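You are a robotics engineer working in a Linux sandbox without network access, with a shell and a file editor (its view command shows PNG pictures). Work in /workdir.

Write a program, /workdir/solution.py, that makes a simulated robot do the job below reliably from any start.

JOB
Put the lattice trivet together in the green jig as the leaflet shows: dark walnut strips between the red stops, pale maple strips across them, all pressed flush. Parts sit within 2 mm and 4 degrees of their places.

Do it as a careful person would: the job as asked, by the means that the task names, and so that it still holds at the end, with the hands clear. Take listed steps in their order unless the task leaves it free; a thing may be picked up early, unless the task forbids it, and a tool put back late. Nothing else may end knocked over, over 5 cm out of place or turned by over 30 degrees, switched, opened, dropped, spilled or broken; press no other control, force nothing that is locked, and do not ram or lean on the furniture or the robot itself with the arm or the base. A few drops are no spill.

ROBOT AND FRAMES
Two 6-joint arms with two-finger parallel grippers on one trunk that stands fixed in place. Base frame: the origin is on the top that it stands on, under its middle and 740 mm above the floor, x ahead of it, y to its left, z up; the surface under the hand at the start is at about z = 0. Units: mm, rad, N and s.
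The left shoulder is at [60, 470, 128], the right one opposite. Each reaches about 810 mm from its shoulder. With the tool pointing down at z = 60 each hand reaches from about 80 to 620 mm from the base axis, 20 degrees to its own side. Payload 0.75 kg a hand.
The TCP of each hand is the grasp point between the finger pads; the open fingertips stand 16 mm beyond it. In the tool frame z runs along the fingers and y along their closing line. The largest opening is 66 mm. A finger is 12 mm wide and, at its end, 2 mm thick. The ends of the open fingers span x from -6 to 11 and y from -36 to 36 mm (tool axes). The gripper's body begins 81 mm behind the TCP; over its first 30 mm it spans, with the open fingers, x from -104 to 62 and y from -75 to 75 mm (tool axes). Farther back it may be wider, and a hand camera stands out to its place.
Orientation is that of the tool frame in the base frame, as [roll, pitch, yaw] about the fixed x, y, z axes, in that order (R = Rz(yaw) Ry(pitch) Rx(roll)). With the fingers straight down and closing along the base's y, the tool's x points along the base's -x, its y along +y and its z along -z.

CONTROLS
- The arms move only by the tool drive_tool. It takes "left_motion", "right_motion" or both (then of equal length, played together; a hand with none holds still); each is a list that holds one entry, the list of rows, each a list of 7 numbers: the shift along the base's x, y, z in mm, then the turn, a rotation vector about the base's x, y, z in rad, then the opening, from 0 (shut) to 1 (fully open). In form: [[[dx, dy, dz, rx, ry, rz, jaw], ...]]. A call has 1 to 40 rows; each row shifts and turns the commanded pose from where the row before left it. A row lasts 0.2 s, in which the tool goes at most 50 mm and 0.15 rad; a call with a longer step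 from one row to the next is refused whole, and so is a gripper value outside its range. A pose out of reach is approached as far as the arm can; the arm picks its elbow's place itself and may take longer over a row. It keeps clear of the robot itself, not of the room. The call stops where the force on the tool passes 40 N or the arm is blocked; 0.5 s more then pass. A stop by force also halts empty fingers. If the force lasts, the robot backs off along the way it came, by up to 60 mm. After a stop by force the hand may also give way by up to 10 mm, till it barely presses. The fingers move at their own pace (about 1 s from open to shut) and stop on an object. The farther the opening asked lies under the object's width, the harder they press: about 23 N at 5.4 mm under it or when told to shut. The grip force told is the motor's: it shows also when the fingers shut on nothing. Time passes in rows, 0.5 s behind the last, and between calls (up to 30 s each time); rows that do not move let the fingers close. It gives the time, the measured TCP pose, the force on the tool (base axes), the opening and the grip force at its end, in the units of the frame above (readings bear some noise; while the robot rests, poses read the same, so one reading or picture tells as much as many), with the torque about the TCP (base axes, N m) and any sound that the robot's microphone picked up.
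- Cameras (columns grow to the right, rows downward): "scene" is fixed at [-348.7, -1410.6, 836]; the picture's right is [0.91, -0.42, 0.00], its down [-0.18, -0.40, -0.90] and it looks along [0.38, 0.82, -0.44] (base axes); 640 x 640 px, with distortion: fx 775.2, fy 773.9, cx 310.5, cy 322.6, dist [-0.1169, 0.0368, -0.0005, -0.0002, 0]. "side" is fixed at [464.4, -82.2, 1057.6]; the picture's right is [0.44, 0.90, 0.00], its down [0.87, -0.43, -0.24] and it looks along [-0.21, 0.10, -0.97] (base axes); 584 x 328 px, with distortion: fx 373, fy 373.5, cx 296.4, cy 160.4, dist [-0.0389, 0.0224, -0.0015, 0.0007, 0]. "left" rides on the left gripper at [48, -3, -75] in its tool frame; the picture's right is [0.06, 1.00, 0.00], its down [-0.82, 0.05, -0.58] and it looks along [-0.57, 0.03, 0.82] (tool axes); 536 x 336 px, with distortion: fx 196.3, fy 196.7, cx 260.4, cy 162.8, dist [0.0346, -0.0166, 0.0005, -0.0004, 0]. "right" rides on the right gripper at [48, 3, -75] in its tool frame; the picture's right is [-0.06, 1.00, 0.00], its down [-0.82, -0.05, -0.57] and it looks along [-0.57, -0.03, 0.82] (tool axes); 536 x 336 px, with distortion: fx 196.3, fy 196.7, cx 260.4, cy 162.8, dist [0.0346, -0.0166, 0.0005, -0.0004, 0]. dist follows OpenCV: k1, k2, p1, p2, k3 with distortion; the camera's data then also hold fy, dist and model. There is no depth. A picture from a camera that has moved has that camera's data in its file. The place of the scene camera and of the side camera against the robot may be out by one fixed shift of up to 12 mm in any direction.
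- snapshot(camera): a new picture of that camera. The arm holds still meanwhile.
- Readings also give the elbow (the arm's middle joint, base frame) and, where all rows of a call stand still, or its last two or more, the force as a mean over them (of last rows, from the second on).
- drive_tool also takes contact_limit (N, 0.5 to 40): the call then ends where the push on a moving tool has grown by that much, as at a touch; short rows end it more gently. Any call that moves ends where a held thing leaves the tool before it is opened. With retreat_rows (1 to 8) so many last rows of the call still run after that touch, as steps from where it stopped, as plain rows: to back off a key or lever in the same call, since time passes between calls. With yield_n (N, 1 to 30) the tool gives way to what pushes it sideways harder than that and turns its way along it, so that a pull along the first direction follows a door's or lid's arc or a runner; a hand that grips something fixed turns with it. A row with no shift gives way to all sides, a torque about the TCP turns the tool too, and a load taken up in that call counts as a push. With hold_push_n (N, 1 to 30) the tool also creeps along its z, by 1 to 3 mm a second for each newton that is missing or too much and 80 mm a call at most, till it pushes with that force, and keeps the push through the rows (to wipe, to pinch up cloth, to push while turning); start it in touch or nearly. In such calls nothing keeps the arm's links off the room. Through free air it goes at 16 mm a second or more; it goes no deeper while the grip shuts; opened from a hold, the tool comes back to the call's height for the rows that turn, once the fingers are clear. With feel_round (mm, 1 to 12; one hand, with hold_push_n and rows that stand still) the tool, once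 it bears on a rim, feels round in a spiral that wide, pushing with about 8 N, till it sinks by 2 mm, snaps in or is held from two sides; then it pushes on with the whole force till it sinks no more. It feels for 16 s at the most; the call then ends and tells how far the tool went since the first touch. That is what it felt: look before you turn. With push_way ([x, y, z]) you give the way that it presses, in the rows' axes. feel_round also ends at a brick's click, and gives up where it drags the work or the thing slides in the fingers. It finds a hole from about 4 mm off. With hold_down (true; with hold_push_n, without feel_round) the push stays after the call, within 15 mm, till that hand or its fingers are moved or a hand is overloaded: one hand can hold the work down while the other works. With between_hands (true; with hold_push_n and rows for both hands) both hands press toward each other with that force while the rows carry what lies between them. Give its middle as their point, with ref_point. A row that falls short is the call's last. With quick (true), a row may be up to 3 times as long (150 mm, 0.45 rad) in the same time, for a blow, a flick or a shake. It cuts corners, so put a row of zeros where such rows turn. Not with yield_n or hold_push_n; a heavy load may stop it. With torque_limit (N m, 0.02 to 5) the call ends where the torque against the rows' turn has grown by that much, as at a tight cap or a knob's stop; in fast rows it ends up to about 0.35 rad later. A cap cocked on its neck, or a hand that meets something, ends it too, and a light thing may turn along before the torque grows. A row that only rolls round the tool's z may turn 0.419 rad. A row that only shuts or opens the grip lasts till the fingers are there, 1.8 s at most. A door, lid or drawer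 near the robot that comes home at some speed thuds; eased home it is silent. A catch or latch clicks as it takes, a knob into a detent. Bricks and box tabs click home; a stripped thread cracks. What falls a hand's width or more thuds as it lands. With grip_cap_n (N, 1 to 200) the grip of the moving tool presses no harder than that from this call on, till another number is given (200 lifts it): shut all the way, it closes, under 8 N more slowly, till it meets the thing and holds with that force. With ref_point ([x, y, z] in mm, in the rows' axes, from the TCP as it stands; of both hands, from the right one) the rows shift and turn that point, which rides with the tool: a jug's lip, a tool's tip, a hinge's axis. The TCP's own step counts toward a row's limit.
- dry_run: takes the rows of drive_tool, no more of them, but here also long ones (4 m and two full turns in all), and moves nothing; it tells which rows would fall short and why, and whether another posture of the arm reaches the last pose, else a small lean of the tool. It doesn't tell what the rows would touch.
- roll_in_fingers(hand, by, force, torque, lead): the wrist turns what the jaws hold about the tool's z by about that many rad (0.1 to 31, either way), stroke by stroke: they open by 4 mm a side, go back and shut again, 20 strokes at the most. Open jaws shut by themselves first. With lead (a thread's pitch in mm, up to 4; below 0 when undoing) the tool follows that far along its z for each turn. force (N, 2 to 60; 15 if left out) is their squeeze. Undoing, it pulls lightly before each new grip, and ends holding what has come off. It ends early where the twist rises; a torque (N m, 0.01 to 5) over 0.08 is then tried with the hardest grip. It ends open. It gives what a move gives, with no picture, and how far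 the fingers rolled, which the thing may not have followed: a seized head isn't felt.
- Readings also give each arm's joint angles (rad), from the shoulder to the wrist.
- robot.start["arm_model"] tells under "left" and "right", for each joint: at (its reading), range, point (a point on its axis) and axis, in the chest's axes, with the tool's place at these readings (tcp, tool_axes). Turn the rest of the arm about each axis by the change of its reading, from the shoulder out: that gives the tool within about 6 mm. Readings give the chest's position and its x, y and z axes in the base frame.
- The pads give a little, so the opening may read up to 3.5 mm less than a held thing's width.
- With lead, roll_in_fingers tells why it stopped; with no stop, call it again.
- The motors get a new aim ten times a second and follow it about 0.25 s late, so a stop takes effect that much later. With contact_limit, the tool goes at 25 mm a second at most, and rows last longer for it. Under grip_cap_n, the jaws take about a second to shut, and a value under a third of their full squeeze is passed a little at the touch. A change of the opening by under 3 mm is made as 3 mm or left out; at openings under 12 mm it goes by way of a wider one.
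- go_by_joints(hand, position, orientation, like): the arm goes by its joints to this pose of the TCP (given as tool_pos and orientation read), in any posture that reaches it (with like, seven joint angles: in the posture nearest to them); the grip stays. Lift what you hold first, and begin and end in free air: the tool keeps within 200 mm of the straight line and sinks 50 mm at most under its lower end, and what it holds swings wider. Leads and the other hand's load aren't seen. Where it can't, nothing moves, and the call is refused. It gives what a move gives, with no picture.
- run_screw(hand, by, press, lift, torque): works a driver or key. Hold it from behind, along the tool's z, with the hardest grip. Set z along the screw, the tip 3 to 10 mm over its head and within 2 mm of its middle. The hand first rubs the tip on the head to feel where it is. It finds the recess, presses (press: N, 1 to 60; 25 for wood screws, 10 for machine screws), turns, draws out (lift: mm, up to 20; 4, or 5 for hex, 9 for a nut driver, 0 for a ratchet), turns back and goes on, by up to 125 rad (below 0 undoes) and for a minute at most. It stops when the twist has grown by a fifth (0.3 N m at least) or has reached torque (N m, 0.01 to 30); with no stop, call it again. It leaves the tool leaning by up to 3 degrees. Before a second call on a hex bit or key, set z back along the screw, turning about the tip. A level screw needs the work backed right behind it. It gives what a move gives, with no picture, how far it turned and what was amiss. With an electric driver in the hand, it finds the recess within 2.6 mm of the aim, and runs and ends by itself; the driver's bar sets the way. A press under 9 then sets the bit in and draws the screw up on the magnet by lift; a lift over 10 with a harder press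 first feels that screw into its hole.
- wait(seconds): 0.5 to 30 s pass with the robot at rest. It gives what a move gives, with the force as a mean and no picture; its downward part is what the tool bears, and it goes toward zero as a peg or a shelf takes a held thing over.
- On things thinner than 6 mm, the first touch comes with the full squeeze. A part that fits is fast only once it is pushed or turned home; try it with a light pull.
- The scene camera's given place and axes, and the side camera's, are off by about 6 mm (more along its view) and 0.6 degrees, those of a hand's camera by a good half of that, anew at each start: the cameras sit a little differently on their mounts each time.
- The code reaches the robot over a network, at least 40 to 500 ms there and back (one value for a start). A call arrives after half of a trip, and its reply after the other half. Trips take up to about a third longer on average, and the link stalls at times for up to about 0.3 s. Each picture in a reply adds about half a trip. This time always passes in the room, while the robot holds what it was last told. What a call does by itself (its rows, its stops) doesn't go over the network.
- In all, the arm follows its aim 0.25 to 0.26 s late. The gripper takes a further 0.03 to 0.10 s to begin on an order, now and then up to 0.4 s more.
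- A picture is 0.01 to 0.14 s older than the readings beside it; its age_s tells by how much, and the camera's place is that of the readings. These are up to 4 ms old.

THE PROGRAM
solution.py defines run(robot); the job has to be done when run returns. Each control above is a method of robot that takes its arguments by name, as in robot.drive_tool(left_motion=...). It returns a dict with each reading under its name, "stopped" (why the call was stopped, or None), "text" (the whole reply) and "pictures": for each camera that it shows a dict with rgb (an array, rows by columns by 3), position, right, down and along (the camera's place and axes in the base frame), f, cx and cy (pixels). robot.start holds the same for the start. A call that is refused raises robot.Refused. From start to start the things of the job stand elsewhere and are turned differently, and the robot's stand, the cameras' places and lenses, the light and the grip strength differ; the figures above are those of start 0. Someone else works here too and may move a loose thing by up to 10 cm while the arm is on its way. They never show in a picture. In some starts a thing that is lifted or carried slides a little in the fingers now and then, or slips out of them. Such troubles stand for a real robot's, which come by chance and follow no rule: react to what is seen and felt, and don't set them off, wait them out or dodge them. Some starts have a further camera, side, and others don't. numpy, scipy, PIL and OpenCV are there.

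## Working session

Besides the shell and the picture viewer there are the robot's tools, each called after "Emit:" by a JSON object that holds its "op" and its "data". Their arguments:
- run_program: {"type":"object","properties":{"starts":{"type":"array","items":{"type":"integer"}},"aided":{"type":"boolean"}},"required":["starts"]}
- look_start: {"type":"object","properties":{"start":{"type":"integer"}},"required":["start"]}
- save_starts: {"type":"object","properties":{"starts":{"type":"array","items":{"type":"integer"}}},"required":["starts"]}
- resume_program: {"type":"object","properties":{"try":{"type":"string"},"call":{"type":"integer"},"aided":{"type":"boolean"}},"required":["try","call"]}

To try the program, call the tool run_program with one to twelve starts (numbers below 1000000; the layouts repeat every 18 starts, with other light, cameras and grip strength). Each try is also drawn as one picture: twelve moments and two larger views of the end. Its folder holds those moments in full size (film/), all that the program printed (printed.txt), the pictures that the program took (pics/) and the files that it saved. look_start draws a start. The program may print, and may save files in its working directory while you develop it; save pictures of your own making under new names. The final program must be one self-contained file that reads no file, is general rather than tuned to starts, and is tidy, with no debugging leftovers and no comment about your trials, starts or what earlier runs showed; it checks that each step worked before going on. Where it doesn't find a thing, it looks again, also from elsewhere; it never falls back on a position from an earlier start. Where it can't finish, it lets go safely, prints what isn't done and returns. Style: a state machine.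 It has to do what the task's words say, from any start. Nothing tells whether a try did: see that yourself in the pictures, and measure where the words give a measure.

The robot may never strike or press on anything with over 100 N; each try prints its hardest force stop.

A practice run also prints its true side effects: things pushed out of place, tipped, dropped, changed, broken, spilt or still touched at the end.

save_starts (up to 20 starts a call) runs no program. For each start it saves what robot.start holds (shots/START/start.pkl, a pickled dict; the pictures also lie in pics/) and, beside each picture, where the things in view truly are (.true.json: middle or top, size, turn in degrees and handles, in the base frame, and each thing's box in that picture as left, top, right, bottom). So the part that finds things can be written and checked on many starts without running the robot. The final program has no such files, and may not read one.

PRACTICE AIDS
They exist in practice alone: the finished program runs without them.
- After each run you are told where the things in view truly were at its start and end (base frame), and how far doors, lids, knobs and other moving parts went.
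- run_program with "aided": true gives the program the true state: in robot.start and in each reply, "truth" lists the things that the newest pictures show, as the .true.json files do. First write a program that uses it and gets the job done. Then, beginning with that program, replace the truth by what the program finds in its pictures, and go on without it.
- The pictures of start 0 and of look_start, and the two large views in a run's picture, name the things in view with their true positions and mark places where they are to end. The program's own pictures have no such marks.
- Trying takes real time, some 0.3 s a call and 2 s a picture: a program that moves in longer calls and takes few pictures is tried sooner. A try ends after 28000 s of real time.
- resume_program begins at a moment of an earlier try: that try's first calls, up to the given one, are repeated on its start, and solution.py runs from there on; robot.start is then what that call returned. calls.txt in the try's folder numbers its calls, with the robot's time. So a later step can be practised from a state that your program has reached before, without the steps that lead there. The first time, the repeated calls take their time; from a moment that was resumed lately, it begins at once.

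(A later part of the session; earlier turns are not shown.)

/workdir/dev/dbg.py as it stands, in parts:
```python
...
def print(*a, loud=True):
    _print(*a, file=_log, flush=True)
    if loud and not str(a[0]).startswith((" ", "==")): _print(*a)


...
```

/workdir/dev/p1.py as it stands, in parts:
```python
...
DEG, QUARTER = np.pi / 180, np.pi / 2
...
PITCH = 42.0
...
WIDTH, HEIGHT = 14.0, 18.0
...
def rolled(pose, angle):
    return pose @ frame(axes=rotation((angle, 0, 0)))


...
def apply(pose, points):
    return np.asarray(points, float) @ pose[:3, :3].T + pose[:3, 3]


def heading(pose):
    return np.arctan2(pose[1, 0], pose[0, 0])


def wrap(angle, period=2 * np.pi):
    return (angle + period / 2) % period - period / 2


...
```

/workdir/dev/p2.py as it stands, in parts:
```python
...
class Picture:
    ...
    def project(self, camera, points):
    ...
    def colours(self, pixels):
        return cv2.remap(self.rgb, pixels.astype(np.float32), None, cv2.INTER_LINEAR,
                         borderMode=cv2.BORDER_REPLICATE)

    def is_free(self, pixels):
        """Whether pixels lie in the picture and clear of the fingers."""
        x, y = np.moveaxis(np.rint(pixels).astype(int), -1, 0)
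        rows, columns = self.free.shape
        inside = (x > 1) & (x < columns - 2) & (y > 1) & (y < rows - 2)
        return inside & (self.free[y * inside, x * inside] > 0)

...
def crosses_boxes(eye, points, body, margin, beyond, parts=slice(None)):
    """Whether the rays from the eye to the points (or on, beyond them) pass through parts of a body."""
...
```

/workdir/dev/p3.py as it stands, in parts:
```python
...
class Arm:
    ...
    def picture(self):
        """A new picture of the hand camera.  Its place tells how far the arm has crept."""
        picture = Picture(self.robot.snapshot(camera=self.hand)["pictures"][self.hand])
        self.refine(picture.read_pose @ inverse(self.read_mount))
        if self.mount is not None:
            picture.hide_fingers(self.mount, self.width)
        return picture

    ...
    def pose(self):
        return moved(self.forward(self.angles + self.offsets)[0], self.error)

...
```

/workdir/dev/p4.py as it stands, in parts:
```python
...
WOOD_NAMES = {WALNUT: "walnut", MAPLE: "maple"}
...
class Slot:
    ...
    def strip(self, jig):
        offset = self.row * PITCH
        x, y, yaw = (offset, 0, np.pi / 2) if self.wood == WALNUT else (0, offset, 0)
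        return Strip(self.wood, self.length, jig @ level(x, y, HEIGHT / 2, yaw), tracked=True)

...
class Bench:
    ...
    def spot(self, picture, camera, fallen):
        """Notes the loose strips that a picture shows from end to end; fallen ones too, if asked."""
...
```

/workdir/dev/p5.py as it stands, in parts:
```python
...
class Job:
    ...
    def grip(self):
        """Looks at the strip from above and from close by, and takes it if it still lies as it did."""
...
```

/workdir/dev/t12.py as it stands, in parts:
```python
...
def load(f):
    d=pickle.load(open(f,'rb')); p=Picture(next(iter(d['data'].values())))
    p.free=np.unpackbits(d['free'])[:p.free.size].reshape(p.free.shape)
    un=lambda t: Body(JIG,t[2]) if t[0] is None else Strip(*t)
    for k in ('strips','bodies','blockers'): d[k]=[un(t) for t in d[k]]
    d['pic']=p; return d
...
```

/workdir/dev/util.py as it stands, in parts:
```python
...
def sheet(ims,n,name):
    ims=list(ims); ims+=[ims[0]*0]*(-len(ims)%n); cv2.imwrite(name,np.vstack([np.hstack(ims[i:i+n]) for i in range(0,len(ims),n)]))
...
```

Emit:
{"op": "run_program", "data": {"starts": [20,36,37,39], "aided": true}}

```text
start 20: the program ran to its end; ended at 1838 s after 908 calls; force stops 0; side effects: none; picture: runs/015_start20/film.png
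truly, at the start (base frame, mm): long walnut strip middle [188.0, 138.0, 9.0], turned 10.0 degrees; long walnut strip middle [276.0, 240.0, 9.0], turned -5.0 degrees; long walnut strip middle [226.0, 282.0, 9.0], turned -1.0 degrees; short walnut strip middle [212.0, 198.0, 9.0], turned 1.0 degrees; short walnut strip middle [304.0, 324.0, 9.0], turned 11.0 degrees; long maple strip middle [143.0, -183.0, 9.0], turned -10.0 degrees; long maple strip middle [267.0, -279.0, 9.0], turned 0.0 degrees; long maple strip middle [208.0, -340.0, 9.0], turned 0.0 degrees; short maple strip middle [175.0, -237.0, 9.0], turned -6.0 degrees; short maple strip middle [340.0, -470.0, 9.0], turned -120.0 degrees; leaflet middle [517.0, 42.0, 133.0], turned -86.0 degrees; buffing cloth middle [290.0, 515.0, 21.0], its own corners [[301.0, 512.0, 1.0], [313.0, 589.0, 1.0], [217.0, 529.0, 1.0], [255.0, 395.0, 10.0]], 19% lying open
truly, at the end (base frame, mm): long walnut strip middle [197.0, -72.0, 25.0], turned -65.0 degrees; long walnut strip middle [313.0, -20.0, 21.0], turned -90.0 degrees; long walnut strip middle [257.0, -19.0, 23.0], turned -92.0 degrees; short walnut strip middle [112.0, 75.0, 15.0], turned -18.0 degrees; short walnut strip middle [24.0, -99.0, 7.0], turned -4.0 degrees; long maple strip middle [70.0, -20.0, 33.0], turned 92.0 degrees; long maple strip middle [68.0, 6.0, 17.0], turned 89.0 degrees; long maple strip middle [208.0, -340.0, 9.0], turned 0.0 degrees; short maple strip middle [175.0, -237.0, 9.0], turned -6.0 degrees; short maple strip middle [340.0, -470.0, 9.0], turned -120.0 degrees; buffing cloth middle [290.0, 515.0, 21.0], its own corners [[301.0, 512.0, 1.0], [313.0, 589.0, 1.0], [217.0, 529.0, 1.0], [255.0, 395.0, 10.0]], 19% lying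 open; tread board middle [146.0, -736.0, 9.0], turned -1.0 degrees
CARRY: stopped in row 6 (left hand): the held thing left the tool; the commanded pose is now the measured one
The strip no longer lies as it did.
The long walnut strip in row +0 is not in its place.
The strip no longer lies as it did.
The strip no longer lies as it did.
The strip has shifted in the fingers.
The long maple strip in row +0 is not in its place.
The strip no longer lies as it did.
The strip no longer lies as it did.
The long maple strip in row +0 does not go in.
The long walnut strip in row -1 is not in its place.
The strip no longer lies as it did.
SET_ASIDE: something is in the way
SET_ASIDE: something is in the way
SET_ASIDE: something is in the way
SET_ASIDE: something is in the way
The short walnut strip in row -2 is not in its place.
The short walnut strip in row +2 is not in its place.
The strip no longer lies as it did.
The strip no longer lies as it did.
The strip no longer lies as it did.
The long walnut strip in row +0 is not in its place.
The strip no longer lies as it did.
The strip no longer lies as it did.
The strip no longer lies as it did.
The fingers did not close on the strip as they should.
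The strip no longer lies as it did.
No strip for the next slot is in sight and in reach.
No strip for the next slot is in sight and in reach.
No strip for the next slot is in sight and in reach.
No strip for the next slot is in sight and in reach.
Not done: the long walnut strip in row +0.
Not done: the long walnut strip in row -1.
Not done: the short walnut strip in row -2.
Not done: the short walnut strip in row +2.
Not done: the long maple strip in row +0.
Not done: the long maple strip in row -1.
Not done: the long maple strip in row +1.
Not done: the short maple strip in row -2.
Not done: the short maple strip in row +2.

start 36: the program ran to its end; ended at 740 s after 505 calls; force stops 0; side effects: none; picture: runs/015_start36/film.png
truly, at the start (base frame, mm): long walnut strip middle [330.0, 139.0, 9.0], turned 0.0 degrees; long walnut strip middle [330.0, 232.0, 9.0], turned 5.0 degrees; long walnut strip middle [351.0, 292.0, 9.0], turned -1.0 degrees; short walnut strip middle [324.0, 174.0, 9.0], turned -3.0 degrees; short walnut strip middle [354.0, 354.0, 9.0], turned -9.0 degrees; long maple strip middle [328.0, -174.0, 9.0], turned 1.0 degrees; long maple strip middle [368.0, -265.0, 9.0], turned 5.0 degrees; long maple strip middle [314.0, -329.0, 9.0], turned 2.0 degrees; short maple strip middle [250.0, -223.0, 9.0], turned -180.0 degrees; short maple strip middle [253.0, -429.0, 9.0], turned 129.0 degrees; leaflet middle [616.0, 21.0, 133.0], turned -86.0 degrees; buffing cloth middle [390.0, 515.0, 21.0], its own corners [[401.0, 512.0, 1.0], [413.0, 589.0, 1.0], [316.0, 529.0, 1.0], [355.0, 395.0, 10.0]], 19% lying open
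truly, at the end (base frame, mm): long walnut strip middle [329.0, -19.0, 21.0], turned -90.0 degrees; long walnut strip middle [413.0, -19.0, 21.0], turned -90.0 degrees; long walnut strip middle [371.0, -19.0, 21.0], turned -90.0 degrees; short walnut strip middle [287.0, -20.0, 21.0], turned -90.0 degrees; short walnut strip middle [455.0, -20.0, 21.0], turned -90.0 degrees; long maple strip middle [371.0, -20.0, 21.0], turned 0.0 degrees; long maple strip middle [371.0, -62.0, 21.0], turned 0.0 degrees; long maple strip middle [371.0, 22.0, 21.0], turned -180.0 degrees; short maple strip middle [371.0, -104.0, 21.0], turned -180.0 degrees; short maple strip middle [370.0, 65.0, 21.0], turned 0.0 degrees; buffing cloth middle [390.0, 515.0, 21.0], its own corners [[401.0, 512.0, 1.0], [413.0, 589.0, 1.0], [316.0, 529.0, 1.0], [355.0, 395.0, 10.0]], 19% lying open; tread board middle [246.0, -736.0, 9.0], turned 0.0 degrees
The strip has shifted in the fingers.
The strip no longer lies as it did.
The strip has shifted in the fingers.
All ten strips lie flush in their places.

start 37: the program ran to its end; ended at 752 s after 509 calls; force stops 0; side effects: none; picture: runs/015_start37/film.png
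truly, at the start (base frame, mm): long walnut strip middle [412.0, 144.0, 9.0], turned 1.0 degrees; long walnut strip middle [402.0, 230.0, 9.0], turned 2.0 degrees; long walnut strip middle [338.0, 289.0, 9.0], turned -2.0 degrees; short walnut strip middle [324.0, 179.0, 9.0], turned -2.0 degrees; short walnut strip middle [428.0, 343.0, 9.0], turned 11.0 degrees; long maple strip middle [231.0, -164.0, 9.0], turned -10.0 degrees; long maple strip middle [371.0, -288.0, 9.0], turned 0.0 degrees; long maple strip middle [359.0, -321.0, 9.0], turned 0.0 degrees; short maple strip middle [427.0, -186.0, 9.0], turned -11.0 degrees; short maple strip middle [268.0, -394.0, 9.0], turned 4.0 degrees; leaflet middle [631.0, -3.0, 133.0], turned -89.0 degrees; buffing cloth middle [390.0, 515.0, 21.0], its own corners [[401.0, 512.0, 1.0], [413.0, 589.0, 1.0], [317.0, 529.0, 1.0], [355.0, 395.0, 10.0]], 19% lying open
truly, at the end (base frame, mm): long walnut strip middle [371.0, -20.0, 21.0], turned -90.0 degrees; long walnut strip middle [329.0, -20.0, 21.0], turned -90.0 degrees; long walnut strip middle [413.0, -20.0, 21.0], turned -90.0 degrees; short walnut strip middle [455.0, -20.0, 21.0], turned -90.0 degrees; short walnut strip middle [287.0, -20.0, 21.0], turned -90.0 degrees; long maple strip middle [371.0, 22.0, 21.0], turned 0.0 degrees; long maple strip middle [371.0, -62.0, 21.0], turned 0.0 degrees; long maple strip middle [371.0, -20.0, 21.0], turned 0.0 degrees; short maple strip middle [371.0, -104.0, 21.0], turned 0.0 degrees; short maple strip middle [370.0, 65.0, 21.0], turned -180.0 degrees; buffing cloth middle [390.0, 515.0, 21.0], its own corners [[401.0, 512.0, 1.0], [413.0, 589.0, 1.0], [317.0, 529.0, 1.0], [355.0, 395.0, 10.0]], 19% lying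 open; tread board middle [246.0, -736.0, 9.0], turned -1.0 degrees
The strip has shifted in the fingers.
No strip for the next slot is in sight and in reach.
The strip no longer lies as it did.
The strip no longer lies as it did.
All ten strips lie flush in their places.

start 39: the program ran to its end; ended at 572 s after 371 calls; force stops 0; side effects: none; picture: runs/015_start39/film.png
truly, at the start (base frame, mm): long walnut strip middle [366.0, 39.0, 9.0], turned 0.0 degrees; long walnut strip middle [403.0, 137.0, 9.0], turned -1.0 degrees; long walnut strip middle [333.0, 191.0, 9.0], turned 3.0 degrees; short walnut strip middle [393.0, 89.0, 9.0], turned -6.0 degrees; short walnut strip middle [478.0, 258.0, 9.0], turned -1.0 degrees; long maple strip middle [301.0, -275.0, 9.0], turned -11.0 degrees; long maple strip middle [344.0, -386.0, 9.0], turned -2.0 degrees; long maple strip middle [407.0, -451.0, 9.0], turned -12.0 degrees; short maple strip middle [302.0, -347.0, 9.0], turned 2.0 degrees; short maple strip middle [417.0, -584.0, 9.0], turned -143.0 degrees; leaflet middle [622.0, -125.0, 133.0], turned -90.0 degrees; buffing cloth middle [390.0, 415.0, 21.0], its own corners [[401.0, 412.0, 1.0], [413.0, 489.0, 1.0], [317.0, 429.0, 1.0], [355.0, 295.0, 10.0]], 19% lying open
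truly, at the end (base frame, mm): long walnut strip middle [375.0, -121.0, 23.0], turned 82.0 degrees; long walnut strip middle [413.0, -120.0, 21.0], turned -90.0 degrees; long walnut strip middle [302.0, -105.0, 23.0], turned -124.0 degrees; short walnut strip middle [393.0, 89.0, 9.0], turned -6.0 degrees; short walnut strip middle [210.0, -60.0, 9.0], turned -90.0 degrees; long maple strip middle [301.0, -275.0, 9.0], turned -11.0 degrees; long maple strip middle [344.0, -386.0, 9.0], turned -2.0 degrees; long maple strip middle [407.0, -451.0, 9.0], turned -12.0 degrees; short maple strip middle [302.0, -347.0, 9.0], turned 2.0 degrees; short maple strip middle [417.0, -584.0, 9.0], turned -143.0 degrees; buffing cloth middle [390.0, 415.0, 21.0], its own corners [[401.0, 412.0, 1.0], [413.0, 489.0, 1.0], [317.0, 429.0, 1.0], [355.0, 295.0, 10.0]], 19% lying open; cork rubbing block middle [516.0, 760.0, 25.0], turned -70.0 degrees; tread board middle [246.0, -836.0, 9.0], turned -1.0 degrees
SEAT: something is in the way
The strip is put aside.
The long walnut strip in row +0 is not in its place.
The strip no longer lies as it did.
The fingers did not close on the strip as they should.
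The fingers did not close on the strip as they should.
The fingers did not close on the strip as they should.
The fingers did not close on the strip as they should.
The fingers did not close on the strip as they should.
The fingers did not close on the strip as they should.
The fingers did not close on the strip as they should.
The fingers did not close on the strip as they should.
The fingers did not close on the strip as they should.
Not done: the long walnut strip in row +0.
Not done: the long walnut strip in row -1.
Not done: the short walnut strip in row -2.
Not done: the short walnut strip in row +2.
Not done: the long maple strip in row +0.
Not done: the long maple strip in row -1.
Not done: the long maple strip in row +1.
Not done: the short maple strip in row -2.
Not done: the short maple strip in row +2.
```

```bash
cd /workdir/runs; cat > /workdir/dev/lg.sh <<'E'
#!/bin/bash
# lg.sh RUN pattern nth before after
f=/workdir/runs/$1/log.txt
n=$(grep -n -- "$2" $f | sed -n ${3:-1}p | cut -d: -f1)
a=$((n-${4:-10})); [ $a -lt 1 ] && a=1
sed -n "$a,$((n+${5:-10}))p" $f | sed -E 's/ +/ /g; s/\[ /[/g; s/\.0([] ,])/\1/g; s/walnut/W/; s/maple/M/' | cut -c1-${W:-170}
E
chmod +x /workdir/dev/lg.sh; /workdir/dev/lg.sh 015_start39 'something is in the way' 1 40 32
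```

```text
 inhand [-0.1 -0.1 -0.2 0. -0.2 0.1]
 down 3 [-0.1 -2.4 2.8 -0.1 -1.4 3.3] F [-2.8 -0.7 9.7]
 look 33 right [(217, 0.84), (38, 0.19), (43, 0.05)] err [0. 0.2 0.3 -0.2 0.2 -0. ]
 held W 208 [412.1 -119.9 33.9] 90 sup 0.8 163 [1, 0] truth 208 [414, -115, 35] -90 tilt 1 [25, 44]
 inhand [0. 0. -0.2 0. -0.2 0. ]
 hover [-0.1 -0.9 -0.7 -0.1 -0.6 -1.4]
 hover [0.8 -0.7 0.2 0.8 -0.4 -0.2]
 level 0 [1. 0.7 1.2 1. 1.1 1.7] F [0.7 2. 7.9]
 pushed [0.5 1.1 -1.5 0.5 1.7 -1. ] F [3.3 2.9 8.5]
 look 34 right [(203, 0.86), (29, 0.09), (36, 0.08)] err [-0.1 0.4 0.9 -0.3 0.2 -0. ]
 held W 208 [411. -125.6 20.2] 90 sup 0.79 143 [0, 1] truth 208 [413, -120, 21] -90 tilt 0 [12, 30]
 inhand [0.1 -0. -0. -0. 0. 0. ]
 down 3 [-0.2 0.1 -0.8 -0.2 0.6 -0.8] F [3.3 2.9 8.5]
== PRESS t=257.8 pic=34
 look 35 right [(283, 0.87), (46, 0.14), (46, 0.14), (69, 0.66)] err [0.5 0.1 0.6 -0.2 0.6 0.1]
 over [-0.5 1. 0.5]
 pressed [-0.6 1. -0.5] F [-2.1 -2.2 6.7]
 pressed [-0.7 1. -0.6] F [-3.6 -1.9 8.5]
== CHECK t=269.8 pic=35
 look 36 right [(477, 0.87), (102, 0.24), (55, 0.07), (190, 0.69)] err [0.1 0.3 0.5 -0.2 0.4 -0. ]
 slot3+1 W 208 [411.3 -125.8 19. ] 90 sup 0.84 190 [0, 0] truth 208 [413, -120, 21] -90 tilt 0 [12, 30]
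 check long W strip in row +1 [-0.4 -0.2 -5. -0.5 0.3 1.1]
 look 37 right [(355, 0.94), (106, 0.85)] err [0.9 0.3 1. -0.1 0.3 -0.2]
 slot3+1 W 208 [411.5 -125.8 19.5] 90 sup 0.89 106 [0, 0] truth 208 [413, -120, 21] -90 tilt 0 [12, 30]
 check long W strip in row +1 [-0.4 -0.4 -2.1 -0.4 0.1 -0.9]
== PLAN t=277.5 pic=37
 move left 7.2 short W strip in row -2 [477.1 253.4 8.9] -1.2 [285.4 -125.1 21. ] -90.1 [-23.8 0. 15.5] roll 0
== GRIP t=282 pic=37
 look 38 left [] err [0. 0. 0. 0. 0. 0.]
 grip W 124 [481.6 253.3 10.7] -1.2 sup 0.95 126 [1, 1] truth 124 [478, 258, 9] -1 tilt 0 [0, 18]
 grip [481.6 253.3 10.7] [49.6 -2.6 -61.8 -0.5 -0.2 -0.1]
 look 39 left [] err [0. 0. 0. 0. 0. 0.]
 grip W 124 [481.4 253.7 10.6] -1.2 sup 0.97 115 [1, 1] truth 124 [478, 258, 9] -1 tilt 0 [0, 18]
 grip [481.4 253.7 10.6] [6.1 -0.4 -23.8 0.2 0.3 -0.1]
 width 12.9 [-1.7 -1. 1. -0.1 0.1 -0.3]
== CARRY t=290.9 pic=39
== SEAT t=299.1 pic=39
 look 40 left [(138, 0.72), (49, 0.05), (41, 0.14), (34, 1.0)] err [0.1 -0.2 1.2 0.2 0.1 0.2]
 held W 124 [286.3 -132.4 38.6] -90 sup 0.96 98 [1, 1] truth 124 [288, -127, 39] -90 tilt 1 [30, 49]
 inhand [-0.2 0.1 -1.2 -0.1 -0.4 0.1]
SEAT: something is in the way
== RECOVER t=303.1 pic=40
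 RECOVER left 12.9 [287.3 -102.5 53. ] [2.8 -3.5 10.3]
 move left 7 None [286.8 -125. 53.4] -90.3 [209.6 -64.9 9. ] -90.1 [-23.5 -0. 14.5] roll 0
The strip is put aside.
== CARRY t=304.6 pic=40
== SET_ASIDE t=309 pic=40
== PLAN t=317.5 pic=40
== CHECK t=317.5 pic=40
 look 41 right [(389, 0.93), (106, 0.25), (93, 0.82)] err [1.2 0.2 0.8 -0.1 0.2 -0.1]
 slot3+1 W 208 [411.7 -125.8 20.1] 90 sup 0.89 92 [0, 0] truth 208 [413, -120, 21] -90 tilt 0 [12, 30]
 check long W strip in row +1 [-0.4 -0.6 -0.8 -0.4 -0. -1. ]
 slot3-1 W 208 [327.4 -125.2 21. ] 89.9 sup 0 12 [0, 0] truth 208 [300, -106, 23] -126 tilt 90 [16, 30]
 slot3-1 W 208 [327.6 -125.3 21. ] 89.8 sup 0 14 [0, 0] truth 208 [300, -106, 23] -126 tilt 90 [16, 30]
 check long W strip in row -1 None
 slot3+0 W 208 [368.5 -125.9 22. ] 89.7 sup 0.37 110 [0, 0] truth 208 [375, -121, 23] 82 tilt 89 [16, 30]
 slot3+0 W 208 [369. -127. 18.9] 89.7 sup 0.4 100 [0, 0] truth 208 [375, -121, 23] 82 tilt 89 [16, 30]
 check long W strip in row +0 None
 look 42 right [(481, 0.82), (190, 0.33), (97, 0.12), (99, 0.81)] err [0.1 0.1 0.6 -0.2 0.3 -0. ]
 slot3-1 W 208 [329.4 -125.3 24.4] 89.7 sup 0.22 131 [0, 0] truth 208 [300, -106, 23] -126 tilt 90 [16, 30]
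 slot3-1 W 208 [329.6 -121.4 16.6] 89.9 sup 0.4 96 [0, 0] truth 208 [300, -106, 23] -126 tilt 90 [16, 30]
 check long W strip in row -1 None
 slot3+0 W 208 [369.1 -126.1 20.1] 89.7 sup 0.47 185 [0, 0] truth 208 [375, -121, 23] 82 tilt 89 [16, 30]
 slot3+0 W 208 [369.1 -126.7 21. ] 89.7 sup 0.47 185 [0, 0] truth 208 [375, -121, 23] 82 tilt 89 [16, 30]
 check long W strip in row +0 None
 look 43 right [(393, 0.86), (106, 0.29), (93, 0.13), (20, 0.34)] err [-0.3 -1.2 0.7 -0.3 0. 0. ]
 slot3-1 W 208 [329.5 -125.1 13.5] 88.4 sup 0.46 98 [0, 0] truth 208 [300, -106, 23] -126 tilt 90 [16, 30]
 slot3-1 W 208 [332.9 -120.8 15.9] 89.2 sup 0.43 105 [0, 0] truth 208 [300, -106, 23] -126 tilt 90 [16, 30]
 check long W strip in row -1 None
 slot3+0 W 208 [369.9 -125.7 21.7] 88.7 sup 0.52 133 [0, 0] truth 208 [375, -121, 23] 82 tilt 89 [16, 30]
 slot3+0 W 208 [369.6 -126. 23.6] 87.9 sup 0.46 139 [0, 0] truth 208 [375, -121, 23] 82 tilt 89 [16, 30]
 check long W strip in row +0 None
 look 44 right [(476, 0.89), (190, 0.26), (102, 0.14), (104, 0.94)] err [1.4 -1.2 0.7 -0.1 0.1 -0.1]
```

```bash
cd /workdir/runs; /workdir/dev/lg.sh 015_start39 '== CHECK' 2 16 12 ; echo ...;  /workdir/dev/lg.sh 015_start39 '== PLAN' 4 0 26
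```

```text
 hover [-2. -0.5 -1.6 -2. -0.8 -3.3]
 hover [0.8 1.3 0.1 0.8 1.8 0.8]
 hover [0.4 1.1 0.6 0.4 1.4 0.9]
 hover [0.7 -0.2 -0.7 0.7 -1.2 -0.4]
 hover [-0. 0.7 -1.1 -0. 0.7 -0.8]
 level 0 [0.3 0.8 2.6 0.3 1.9 3.1] F [-0.4 -1.5 3. ]
 pushed [-0.3 0.2 -0.2 -0.3 -0. -0.7] F [0.3 -1.8 4.7]
 look 24 left [(247, 0.96), (26, 0.81)] err [-0.6 -0.1 0.2 0.1 0.3 -0.1]
 held W 208 [327.1 -125.2 20.1] -90.2 sup 0.92 126 [0, 1] truth 208 [329, -120, 21] -90 tilt 0 [12, 30]
 inhand [0.1 -0.2 0.2 0. 0.1 0.1]
 down 3 [0.1 -0.2 -0.4 0.1 -0.5 -1.4] F [0.3 -1.8 4.7]
== PRESS t=163.1 pic=24
 look 25 right [(265, 0.96), (107, 0.8)] err [0.6 -0.1 0.6 0.1 -0.1 -0. ]
 over [0.1 0.3 0.5]
 pressed [-0.4 -0.4 -1. ] F [-0.2 -0.6 4.9]
 pressed [-0.5 -0.4 -1.1] F [0.5 -0.2 8.2]
== CHECK t=181 pic=25
 look 26 right [(616, 0.98), (94, 0.89), (106, 0.89)] err [0.8 0.2 0.8 -0.1 0. -0.1]
 slot3-1 W 208 [327.7 -125.7 20. ] 89.9 sup 0.95 106 [0, 0] truth 208 [329, -120, 21] -90 tilt 0 [12, 30]
 check long W strip in row -1 [-0.5 -0.5 -1.6 -0.5 -0.2 -0.4]
== PLAN t=183.1 pic=26
 move left 7 None [402.1 131.1 7.4] -1.5 [209.6 -64.9 9. ] -90.1 [-60. 0. 15.5] roll 0
== GRIP t=187.4 pic=26
 look 27 left [(80, 1.0), (21, 1.0)] err [-1.1 -1.4 -1.7 0.2 0.2 0. ]
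 grip W 208 [402.2 129.9 7.4] -1.4 sup 0.98 198 [1, 1] truth 208 [403, 137, 9] -1 tilt 0 [0, 18]
 grip [402.2 129.9 7.4] [23.4 -0.6 -69.6 -0.8 -0.3 -0.4]
 look 28 left [(52, 1.0)] err [-1.1 -1.7 -1.5 -0. 0.4 -0.1]
 grip W 208 [402.7 129.6 7.7] -1.6 sup 0.96 183 [1, 1] truth 208 [403, 137, 9] -1 tilt 0 [0, 18]
 grip [402.7 129.6 7.7] [0.2 1.6 -23. 0.3 -0.1 -0.1]
...
== PLAN t=212.9 pic=28
 move right 0 long W strip in row +1 [209.6 -64.9 9. ] 89.9 [411.4 -125.4 21. ] 89.9 [-60. 0. 15.5] roll 0
== GRIP t=218.2 pic=28
 look 29 right [(322, 0.98), (48, 0.96), (55, 0.98)] err [0.4 0.3 1.2 -0.4 0.5 -0. ]
 grip W 208 [212.2 -62.9 8.4] 89.9 sup 0.93 198 [1, 1] truth 208 [213, -58, 9] -90 tilt 0 [0, 18]
 grip [212.2 -62.9 8.4] [3.4 21.4 -77.9 0.9 -0.5 -0.4]
 look 30 right [(118, 0.96), (25, 1.0)] err [-0.4 -0.8 -0.2 -0.1 -0.4 0.3]
 grip W 208 [211.8 -63.8 8. ] 90.3 sup 0.87 198 [1, 1] truth 208 [213, -58, 9] -90 tilt 0 [0, 18]
 grip [211.8 -63.8 8. ] [-1.1 -0.2 -22.4 -0. 0.8 0. ]
 width 12.9 [-0.2 0.5 -0.9 -0.2 0. 0.1]
== CARRY t=229.1 pic=30
== SEAT t=234.3 pic=30
 look 31 right [(229, 0.84), (38, 0.25), (44, 0.02)] err [-0. 0.1 0.9 -0.2 0.2 -0.1]
 held W 208 [414.2 -119.9 29.6] 89.2 sup 0.9 162 [1, 1] truth 208 [416, -115, 30] -91 tilt 2 [17, 43]
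 inhand [-0.6 -0.1 7. -0.4 2.1 0.2]
 hover [1.2 -0.5 -1. 1.2 -0.8 -1.8]
 hover [0.6 -0. 0.6 0.6 0.1 0.5]
 level 0 [0.3 -1.2 3.1 0.3 -0.3 3. ] F [-0.4 1.6 9.6]
 pushed [0.3 -1.3 3. 0.3 -0.4 2.9] F [-2.8 -0.7 9.7]
 look 32 right [(207, 0.89), (30, 0.08), (37, 0.13)] err [0.2 0.3 0.9 -0.3 0.3 0. ]
 held W 208 [413.3 -125.5 24. ] 90.1 sup 0.84 151 [0, 1] truth 208 [415, -121, 25] -90 tilt 1 [16, 34]
 inhand [-0.1 -0.1 -0.2 0. -0.2 0.1]
 down 3 [-0.1 -2.4 2.8 -0.1 -1.4 3.3] F [-2.8 -0.7 9.7]
 look 33 right [(217, 0.84), (38, 0.19), (43, 0.05)] err [0. 0.2 0.3 -0.2 0.2 -0. ]
 held W 208 [412.1 -119.9 33.9] 90 sup 0.8 163 [1, 0] truth 208 [414, -115, 35] -90 tilt 1 [25, 44]
 inhand [0. 0. -0.2 0. -0.2 0. ]
 hover [-0.1 -0.9 -0.7 -0.1 -0.6 -1.4]
```

```bash
cd /workdir/runs; /workdir/dev/lg.sh 015_start20 'no longer lies' 1 6 5 ; echo ...;  /workdir/dev/lg.sh 015_start20 'is not in its place' 1 34 12 | grep -v '^ look'
```

```text
 check long W strip in row -1 [0.3 0.3 -0.8 0.3 -0. -0.6]
== PLAN t=373.7 pic=46
 move right 44.3 long W strip in row +1 [209.5 -328.7 6.5] -178.7 [314.1 -21.4 21. ] 90.2 [-60. 0. 15.5] roll 0
== GRIP t=380.2 pic=46
 look 47 right [(90, 1.0), (17, 1.0)] err [0.9 1.1 0.3 0.2 -0.1 -0.2]
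 grip W 208 [213.2 -328.6 6.4] -178.6 sup 0.02 109 [0, 0] truth 208 [229, -20, 21] -90 tilt 0 [12, 30]
The strip no longer lies as it did.
== SURVEY t=390 pic=47
 look 48 right [(856, 0.97), (98, 0.94), (94, 0.76)] err [-1.1 1.6 -1.3 0.3 0.1 -0.1]
 spot M 208 [211.1 -340.1 5.6] 0.7 sup 1 176 [1, 1] truth 208 [208, -340, 9] 0 tilt 0 [0, 18]
 spot M 208 [269.5 -279.6 6.2] 0.1 sup 1 161 [1, 1] truth 208 [267, -279, 9] 0 tilt 0 [0, 18]
 spot W 208 [266.1 -48.5 38.4] -90.8 sup 0.94 76 [1, 1] truth 208 [271, -20, 21] -90 tilt 0 [12, 30]
...
 held W 124 [355.2 -21.3 21.8] -90.1 sup 0.85 82 [0, 1] truth 124 [355, -20, 21] -90 tilt 0 [12, 31]
 inhand [-0.5 -0.1 -0.4 0. -1.1 -0. ]
 down 3 [0.1 -0.6 -0.3 0.1 -1.3 1.9] F [-0.6 -1.9 3.4]
== PRESS t=566.8 pic=66
 over [-0.1 -1.2 -0.3]
 pressed [-0.3 -2.2 0.9] F [-0.3 1.3 6.5]
 pressed [-0.3 -2.2 0.7] F [0.1 0.5 9.4]
== CHECK t=580.3 pic=67
 slot3-1 W 208 [230.1 -21.7 20.4] 90.4 sup 0.89 99 [0, 0] truth 208 [229, -20, 21] -90 tilt 0 [12, 30]
 check long W strip in row -1 [0.1 -0.2 0.5 0.1 0.2 -1.8]
 slot3-2 W 124 [188.8 -22.1 20.8] 90.2 sup 0.96 26 [0, 0] truth 124 [187, -20, 21] -90 tilt 0 [12, 30]
 check short W strip in row -2 [-0.1 -0.6 0.2 -0.1 -0.7 -0.6]
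 slot3+1 W 208 [314.1 -21.4 20.8] 90.2 sup 0.95 111 [1, 0] truth 208 [313, -20, 21] -90 tilt 0 [12, 30]
 check long W strip in row +1 [0.1 0.2 -0.5 0.1 -0.1 0.1]
 slot3+0 W 208 [271.8 -21.6 18.5] 90.2 sup 0.48 185 [0, 0] truth 208 [313, -20, 21] -90 tilt 0 [12, 30]
 slot3+0 W 208 [272. -23.8 18.3] 90.2 sup 0.49 190 [0, 0] truth 208 [313, -20, 21] -90 tilt 0 [12, 30]
 check long W strip in row +0 None
 slot3+2 W 124 [356.2 -21.2 20.1] 90.3 sup 0.96 28 [1, 0] truth 124 [355, -20, 21] -90 tilt 0 [12, 30]
 check short W strip in row +2 [0.1 -0.2 -1. 0.1 -0. -0.8]
 slot3+0 W 208 [270.8 -21.6 14.1] 90.4 sup 0.42 98 [0, 0] truth 208 [229, -20, 21] -90 tilt 0 [12, 30]
 slot3+0 W 208 [271.3 -28.7 20.2] 90.3 sup 0.51 188 [1, 0] truth 208 [313, -20, 21] -90 tilt 0 [12, 30]
 check long W strip in row +0 None
 slot3+0 W 208 [272.1 -21.7 19.4] 90.1 sup 0.47 189 [0, 1] truth 208 [313, -20, 21] -90 tilt 0 [12, 30]
 slot3+0 W 208 [272.4 -26.7 18.4] 90.1 sup 0.46 107 [0, 0] truth 208 [313, -20, 21] -90 tilt 0 [12, 30]
 check long W strip in row +0 None
 slot3+0 W 208 [272.6 -21.6 19.3] 90.4 sup 0.42 98 [0, 0] truth 208 [313, -20, 21] -90 tilt 0 [12, 30]
 slot3+0 W 208 [273. -9.5 27.3] 90.1 sup 0.49 186 [0, 0] truth 208 [313, -20, 21] -90 tilt 0 [12, 30]
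 check long W strip in row +0 None
The long W strip in row +0 is not in its place.
== SURVEY t=607.6 pic=71
 spot W 208 [580.8 -47. 12.8] 0.2 sup 0.73 170 [1, 1] truth 124 [355, -20, 21] -90 tilt 0 [12, 30]
 spot M 208 [269.5 -281.5 8.5] -0.1 sup 1 176 [1, 1] truth 208 [267, -279, 9] 0 tilt 0 [0, 18]
 spot M 124 [176.7 -238.9 8.6] -5.6 sup 1 108 [1, 1] truth 124 [175, -237, 9] -6 tilt 0 [0, 18]
 spot M 208 [269.6 -280.7 7.8] 0 sup 1 176 [1, 1] truth 208 [267, -279, 9] 0 tilt 0 [0, 18]
 spot M 208 [211.6 -341.5 7.1] 0.6 sup 1 176 [1, 1] truth 208 [208, -340, 9] 0 tilt 0 [0, 18]
 spot M 124 [177.3 -238.7 7.5] -6.2 sup 1 108 [1, 1] truth 124 [175, -237, 9] -6 tilt 0 [0, 18]
```

```bash
cd /workdir; ls runs/015_start39/v0[4-6]* | xargs -n1 basename | tr '\n' ' '; python - <<'E'
__name__='x'; exec(open('/workdir/dev/t12.py').read())
d=load(glob.glob('runs/015_start39/d045*.pkl')[0]); print([t for t in d['truth'] if 'walnut' in t['name']][0])
ims=[]
for run,n in (('015_start39',45),('015_start39',48),('015_start39',50),('015_start20',120),('015_start20',130),('015_start20',140)):
    f=glob.glob(f'runs/{run}/v{n:03d}*.jpg')
    if f: ims.append(cv2.resize(cv2.imread(f[0]),None,fx=.9,fy=.9))
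sheet(ims,2,'tmp/a.png')
E
```

```text
v040held.jpg v041slot3+0.jpg v041slot3+1.jpg v041slot3-1.jpg v042slot3+0.jpg v042slot3-1.jpg v043slot3+0.jpg v043slot3-1.jpg v044slot3+0.jpg v044slot3-1.jpg v045spot.jpg v046spot.jpg v047grip.jpg v048spot.jpg v049grip.jpg v050grip.jpg v051spot.jpg v052grip.jpg v053grip.jpg v054spot.jpg v055grip.jpg v056grip.jpg v057grip.jpg v058spot.jpg v059grip.jpg v060grip.jpg v061spot.jpg v062grip.jpg v063grip.jpg v064spot.jpg v065grip.jpg v066grip.jpg v067spot.jpg v068grip.jpg v069grip.jpg {'name': 'long walnut strip', 'centre': [375.0, -121.0, 23.0], 'size': [208.0, 14.0, 18.0], 'yaw': 82.0, 'tilt': 89, 'foot_top_z': [16.0, 30.0]}
```

View /workdir/tmp/a.png

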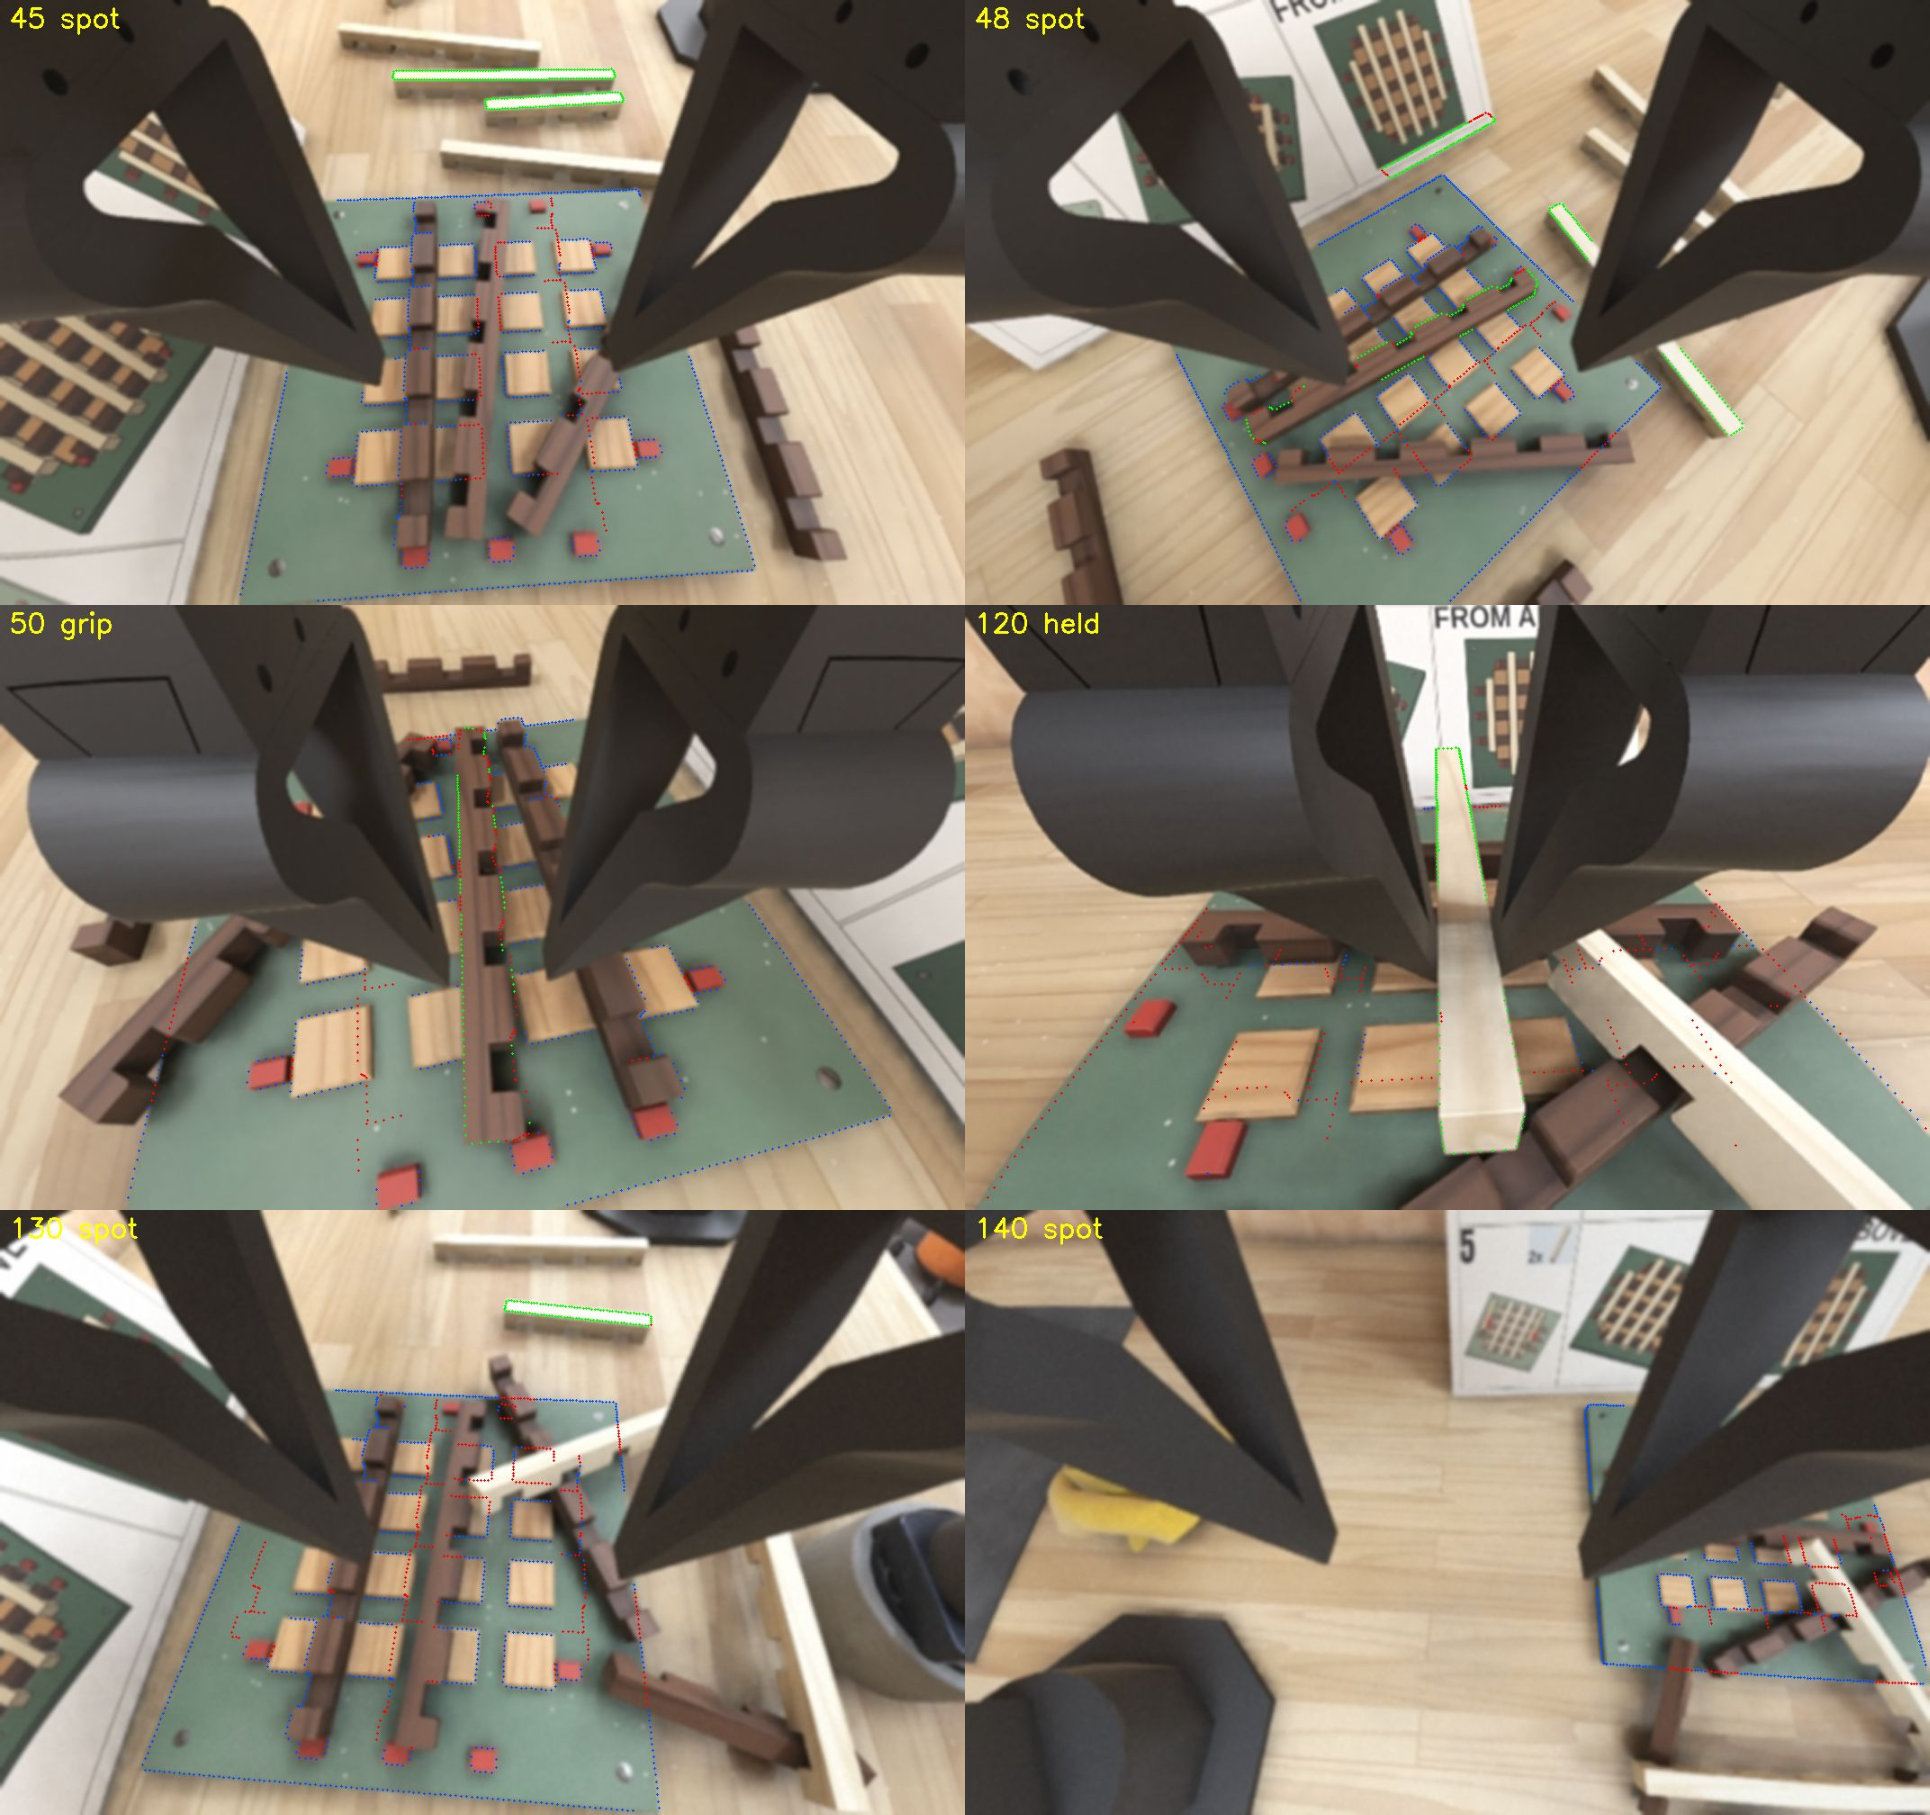

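```bash
cd /workdir; cat > dev/t24.py <<'E'
__name__='x'; exec(open('/workdir/dev/t12.py').read())
def upper_face(picture,camera,strip,others):
    """Colours on the two halves of the upper face: by half, notch and offset along."""
    quarter=strip.roll
    wide,high=(HEIGHT,WIDTH) if quarter%2 else (WIDTH,HEIGHT)
    count=int(strip.length/PITCH)+1
    offsets=np.array([-16,-13,-11,-5,-2.5,0,2.5,5,11,13,16])
    y,notch,off=np.meshgrid((-0.27*wide,0.27*wide),(np.arange(count)-(count-1)/2)*PITCH,offsets,indexing='ij')
    points=apply(rolled(strip.pose,-quarter*QUARTER),np.stack([notch+off,y,np.full_like(y,high/2)],-1)).reshape(-1,3)
    pixels=picture.project(camera,points)
    seen=picture.is_free(pixels)
    for o in others: seen&=~crosses_boxes(camera[:3,3],points,o,0.5,False)
    return picture.colours(pixels[None])[0].reshape(2,count,11,3)+1,seen.reshape(2,count,11).all((0,2))
def feats(picture,camera,strip,others):
    c,seen=upper_face(picture,camera,strip,others)
    if not seen.any(): return None
    c=np.log(c[:,seen]); teeth=c[:,:,[0,1,2,8,9,10]]; tone=np.median(teeth,axis=2,keepdims=True)
    dev=c[:,:,3:8]-tone; dist=np.hypot(dev.mean(-1),2*dev.std(-1))
    notch=np.median(dist.max(2),axis=1)
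    dt=teeth-tone; noise=np.median(np.hypot(dt.mean(-1),2*dt.std(-1)).max(2),axis=1)
    col=np.exp(np.median(teeth.reshape(-1,3),0)); ref=np.percentile(picture.rgb[picture.free>0][:,1],80)
    return np.r_[notch,noise,col[0]/col[1],col[2]/col[1],col[1]/ref,seen.sum()]
def match(d,s):
    t=min((t for t in d['truth'] if WOOD_NAMES[s.wood] in t['name'] and 'strip' in t['name'] and t['size'][0]==s.length),key=lambda t:np.linalg.norm(t['centre']-s.pose[:3,3]),default=None)
    if t is None or np.linalg.norm(t['centre']-s.pose[:3,3])>14 or abs(wrap(t['yaw']*DEG-heading(s.pose),np.pi))>6*DEG: return None
    return t
if sys.argv[1:]==['go']:
  rows={}
  for f in sorted(glob.glob('/workdir/runs/01[45]*/d*spot.pkl')+glob.glob('/workdir/runs/01[45]*/d*grip.pkl')):
    d=load(f)
    for s in d['strips']:
        t=match(d,s); F=feats(d['pic'],d['camera'],s,d['bodies'])
        if F is None: continue
        rows.setdefault((WOOD_NAMES[s.wood],f[-8:-4],'false' if t is None else int(round(t['tilt']/90))),[]).append((F,f[14:-4],s.roll))
  for k,v in sorted(rows.items(),key=str):
    A=np.array([x[0] for x in v]); A[:,:2].sort(1); print(k,len(v))
    if len(v)>12: print(np.percentile(A,[0,2,50,98,100],axis=0))
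    else:
        for x in v: print('  ',*x)
E
python dev/t24.py go
```

```text
('maple', 'grip', 'false') 4
   [0.02 0.09 0.02 0.3  1.04 0.91 1.11 5.  ] 015_start20/d108grip 0
   [0.06 0.16 0.18 0.18 1.12 0.92 0.55 5.  ] 015_start20/d110grip 0
   [0.66 0.41 0.69 0.67 1.3  0.76 0.42 5.  ] 015_start37/d069grip 0
   [0.15 0.14 0.11 0.26 1.12 0.83 0.71 5.  ] 015_start37/d073grip 0
('maple', 'grip', 0) 64
[[0.   0.01 0.01 0.01 1.   0.84 1.   1.  ]
 [0.01 0.01 0.01 0.01 1.   0.86 1.   2.  ]
 [0.02 0.03 0.04 0.03 1.05 0.91 1.12 5.  ]
 [0.04 0.06 0.09 0.12 1.09 0.99 1.24 5.  ]
 [0.04 0.07 0.09 0.15 1.1  1.   1.25 5.  ]]
('maple', 'spot', 'false') 7
   [0.02 0.03 0.04 0.04 1.   0.97 1.24 5.  ] 015_start20/d028spot 0
   [0.01 0.01 0.01 0.01 1.   0.98 1.23 5.  ] 015_start20/d107spot 0
   [0.02 0.03 0.05 0.05 1.02 0.96 1.24 5.  ] 015_start20/d138spot 0
   [0.01 0.01 0.01 0.01 1.   0.95 1.15 3.  ] 015_start20/d146spot 0
   [0.03 0.03 0.02 0.02 1.04 0.93 1.15 5.  ] 015_start37/d068spot 0
   [0.02 0.02 0.03 0.02 1.05 0.89 1.2  2.  ] 015_start37/d072spot 0
   [0.03 0.02 0.03 0.02 1.03 0.96 1.02 3.  ] 015_start39/d048spot 0
('maple', 'spot', 0) 133
[[0.   0.01 0.   0.   1.   0.88 1.07 2.  ]
 [0.   0.01 0.01 0.01 1.   0.88 1.1  2.  ]
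 [0.01 0.02 0.02 0.01 1.02 0.95 1.18 3.  ]
 [0.02 0.03 0.05 0.04 1.06 0.99 1.27 5.  ]
 [0.03 0.04 0.06 0.04 1.07 0.99 1.28 5.  ]]
('walnut', 'grip', 'false') 15
[[0.02 0.03 0.04 0.04 0.94 0.8  0.37 3.  ]
 [0.03 0.03 0.05 0.05 0.94 0.81 0.38 3.  ]
 [0.27 0.51 0.25 0.26 1.19 0.88 0.47 5.  ]
 [0.52 1.03 0.69 0.48 1.29 0.94 0.81 5.  ]
 [0.54 1.08 0.78 0.5  1.29 0.94 0.83 5.  ]]
('walnut', 'grip', 0) 111
[[0.38 0.45 0.04 0.04 1.17 0.78 0.35 2.  ]
 [0.44 0.48 0.04 0.05 1.26 0.79 0.37 2.  ]
 [0.62 0.68 0.08 0.08 1.33 0.84 0.43 5.  ]
 [0.78 0.86 0.21 0.23 1.39 0.88 0.51 5.  ]
 [0.85 0.89 0.48 0.4  1.42 0.94 0.53 5.  ]]
('walnut', 'grip', 1) 23
[[0.02 0.36 0.03 0.03 1.15 0.8  0.37 4.  ]
 [0.02 0.4  0.03 0.03 1.16 0.8  0.37 4.  ]
 [0.09 0.6  0.1  0.07 1.35 0.82 0.41 4.  ]
 [0.27 1.37 0.79 0.17 1.38 0.95 0.73 5.  ]
 [0.3  1.39 0.9  0.18 1.38 0.95 0.74 5.  ]]
('walnut', 'spot', 'false') 19
[[0.02 0.06 0.02 0.03 0.92 0.77 0.32 3.  ]
 [0.02 0.07 0.03 0.03 0.93 0.77 0.33 3.  ]
 [0.21 0.36 0.21 0.2  1.19 0.84 0.51 3.  ]
 [0.6  1.02 0.47 0.39 1.3  0.95 0.87 5.  ]
 [0.66 1.13 0.48 0.43 1.31 0.95 0.97 5.  ]]
('walnut', 'spot', 0) 73
[[0.1  0.21 0.02 0.03 1.17 0.79 0.22 1.  ]
 [0.11 0.25 0.02 0.03 1.18 0.79 0.42 1.44]
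 [0.25 0.38 0.04 0.04 1.27 0.87 0.49 3.  ]
 [0.54 0.81 0.11 0.16 1.36 0.95 0.63 5.  ]
 [1.   1.05 0.22 0.27 1.39 0.96 0.64 5.  ]]
('walnut', 'spot', 1) 14
[[0.01 0.44 0.02 0.02 1.2  0.84 0.44 3.  ]
 [0.01 0.45 0.02 0.02 1.2  0.84 0.44 3.  ]
 [0.09 0.54 0.06 0.05 1.32 0.85 0.46 5.  ]
 [0.2  1.55 0.78 0.06 1.34 0.93 0.64 5.  ]
 [0.21 1.68 1.03 0.06 1.35 0.93 0.65 5.  ]]
```

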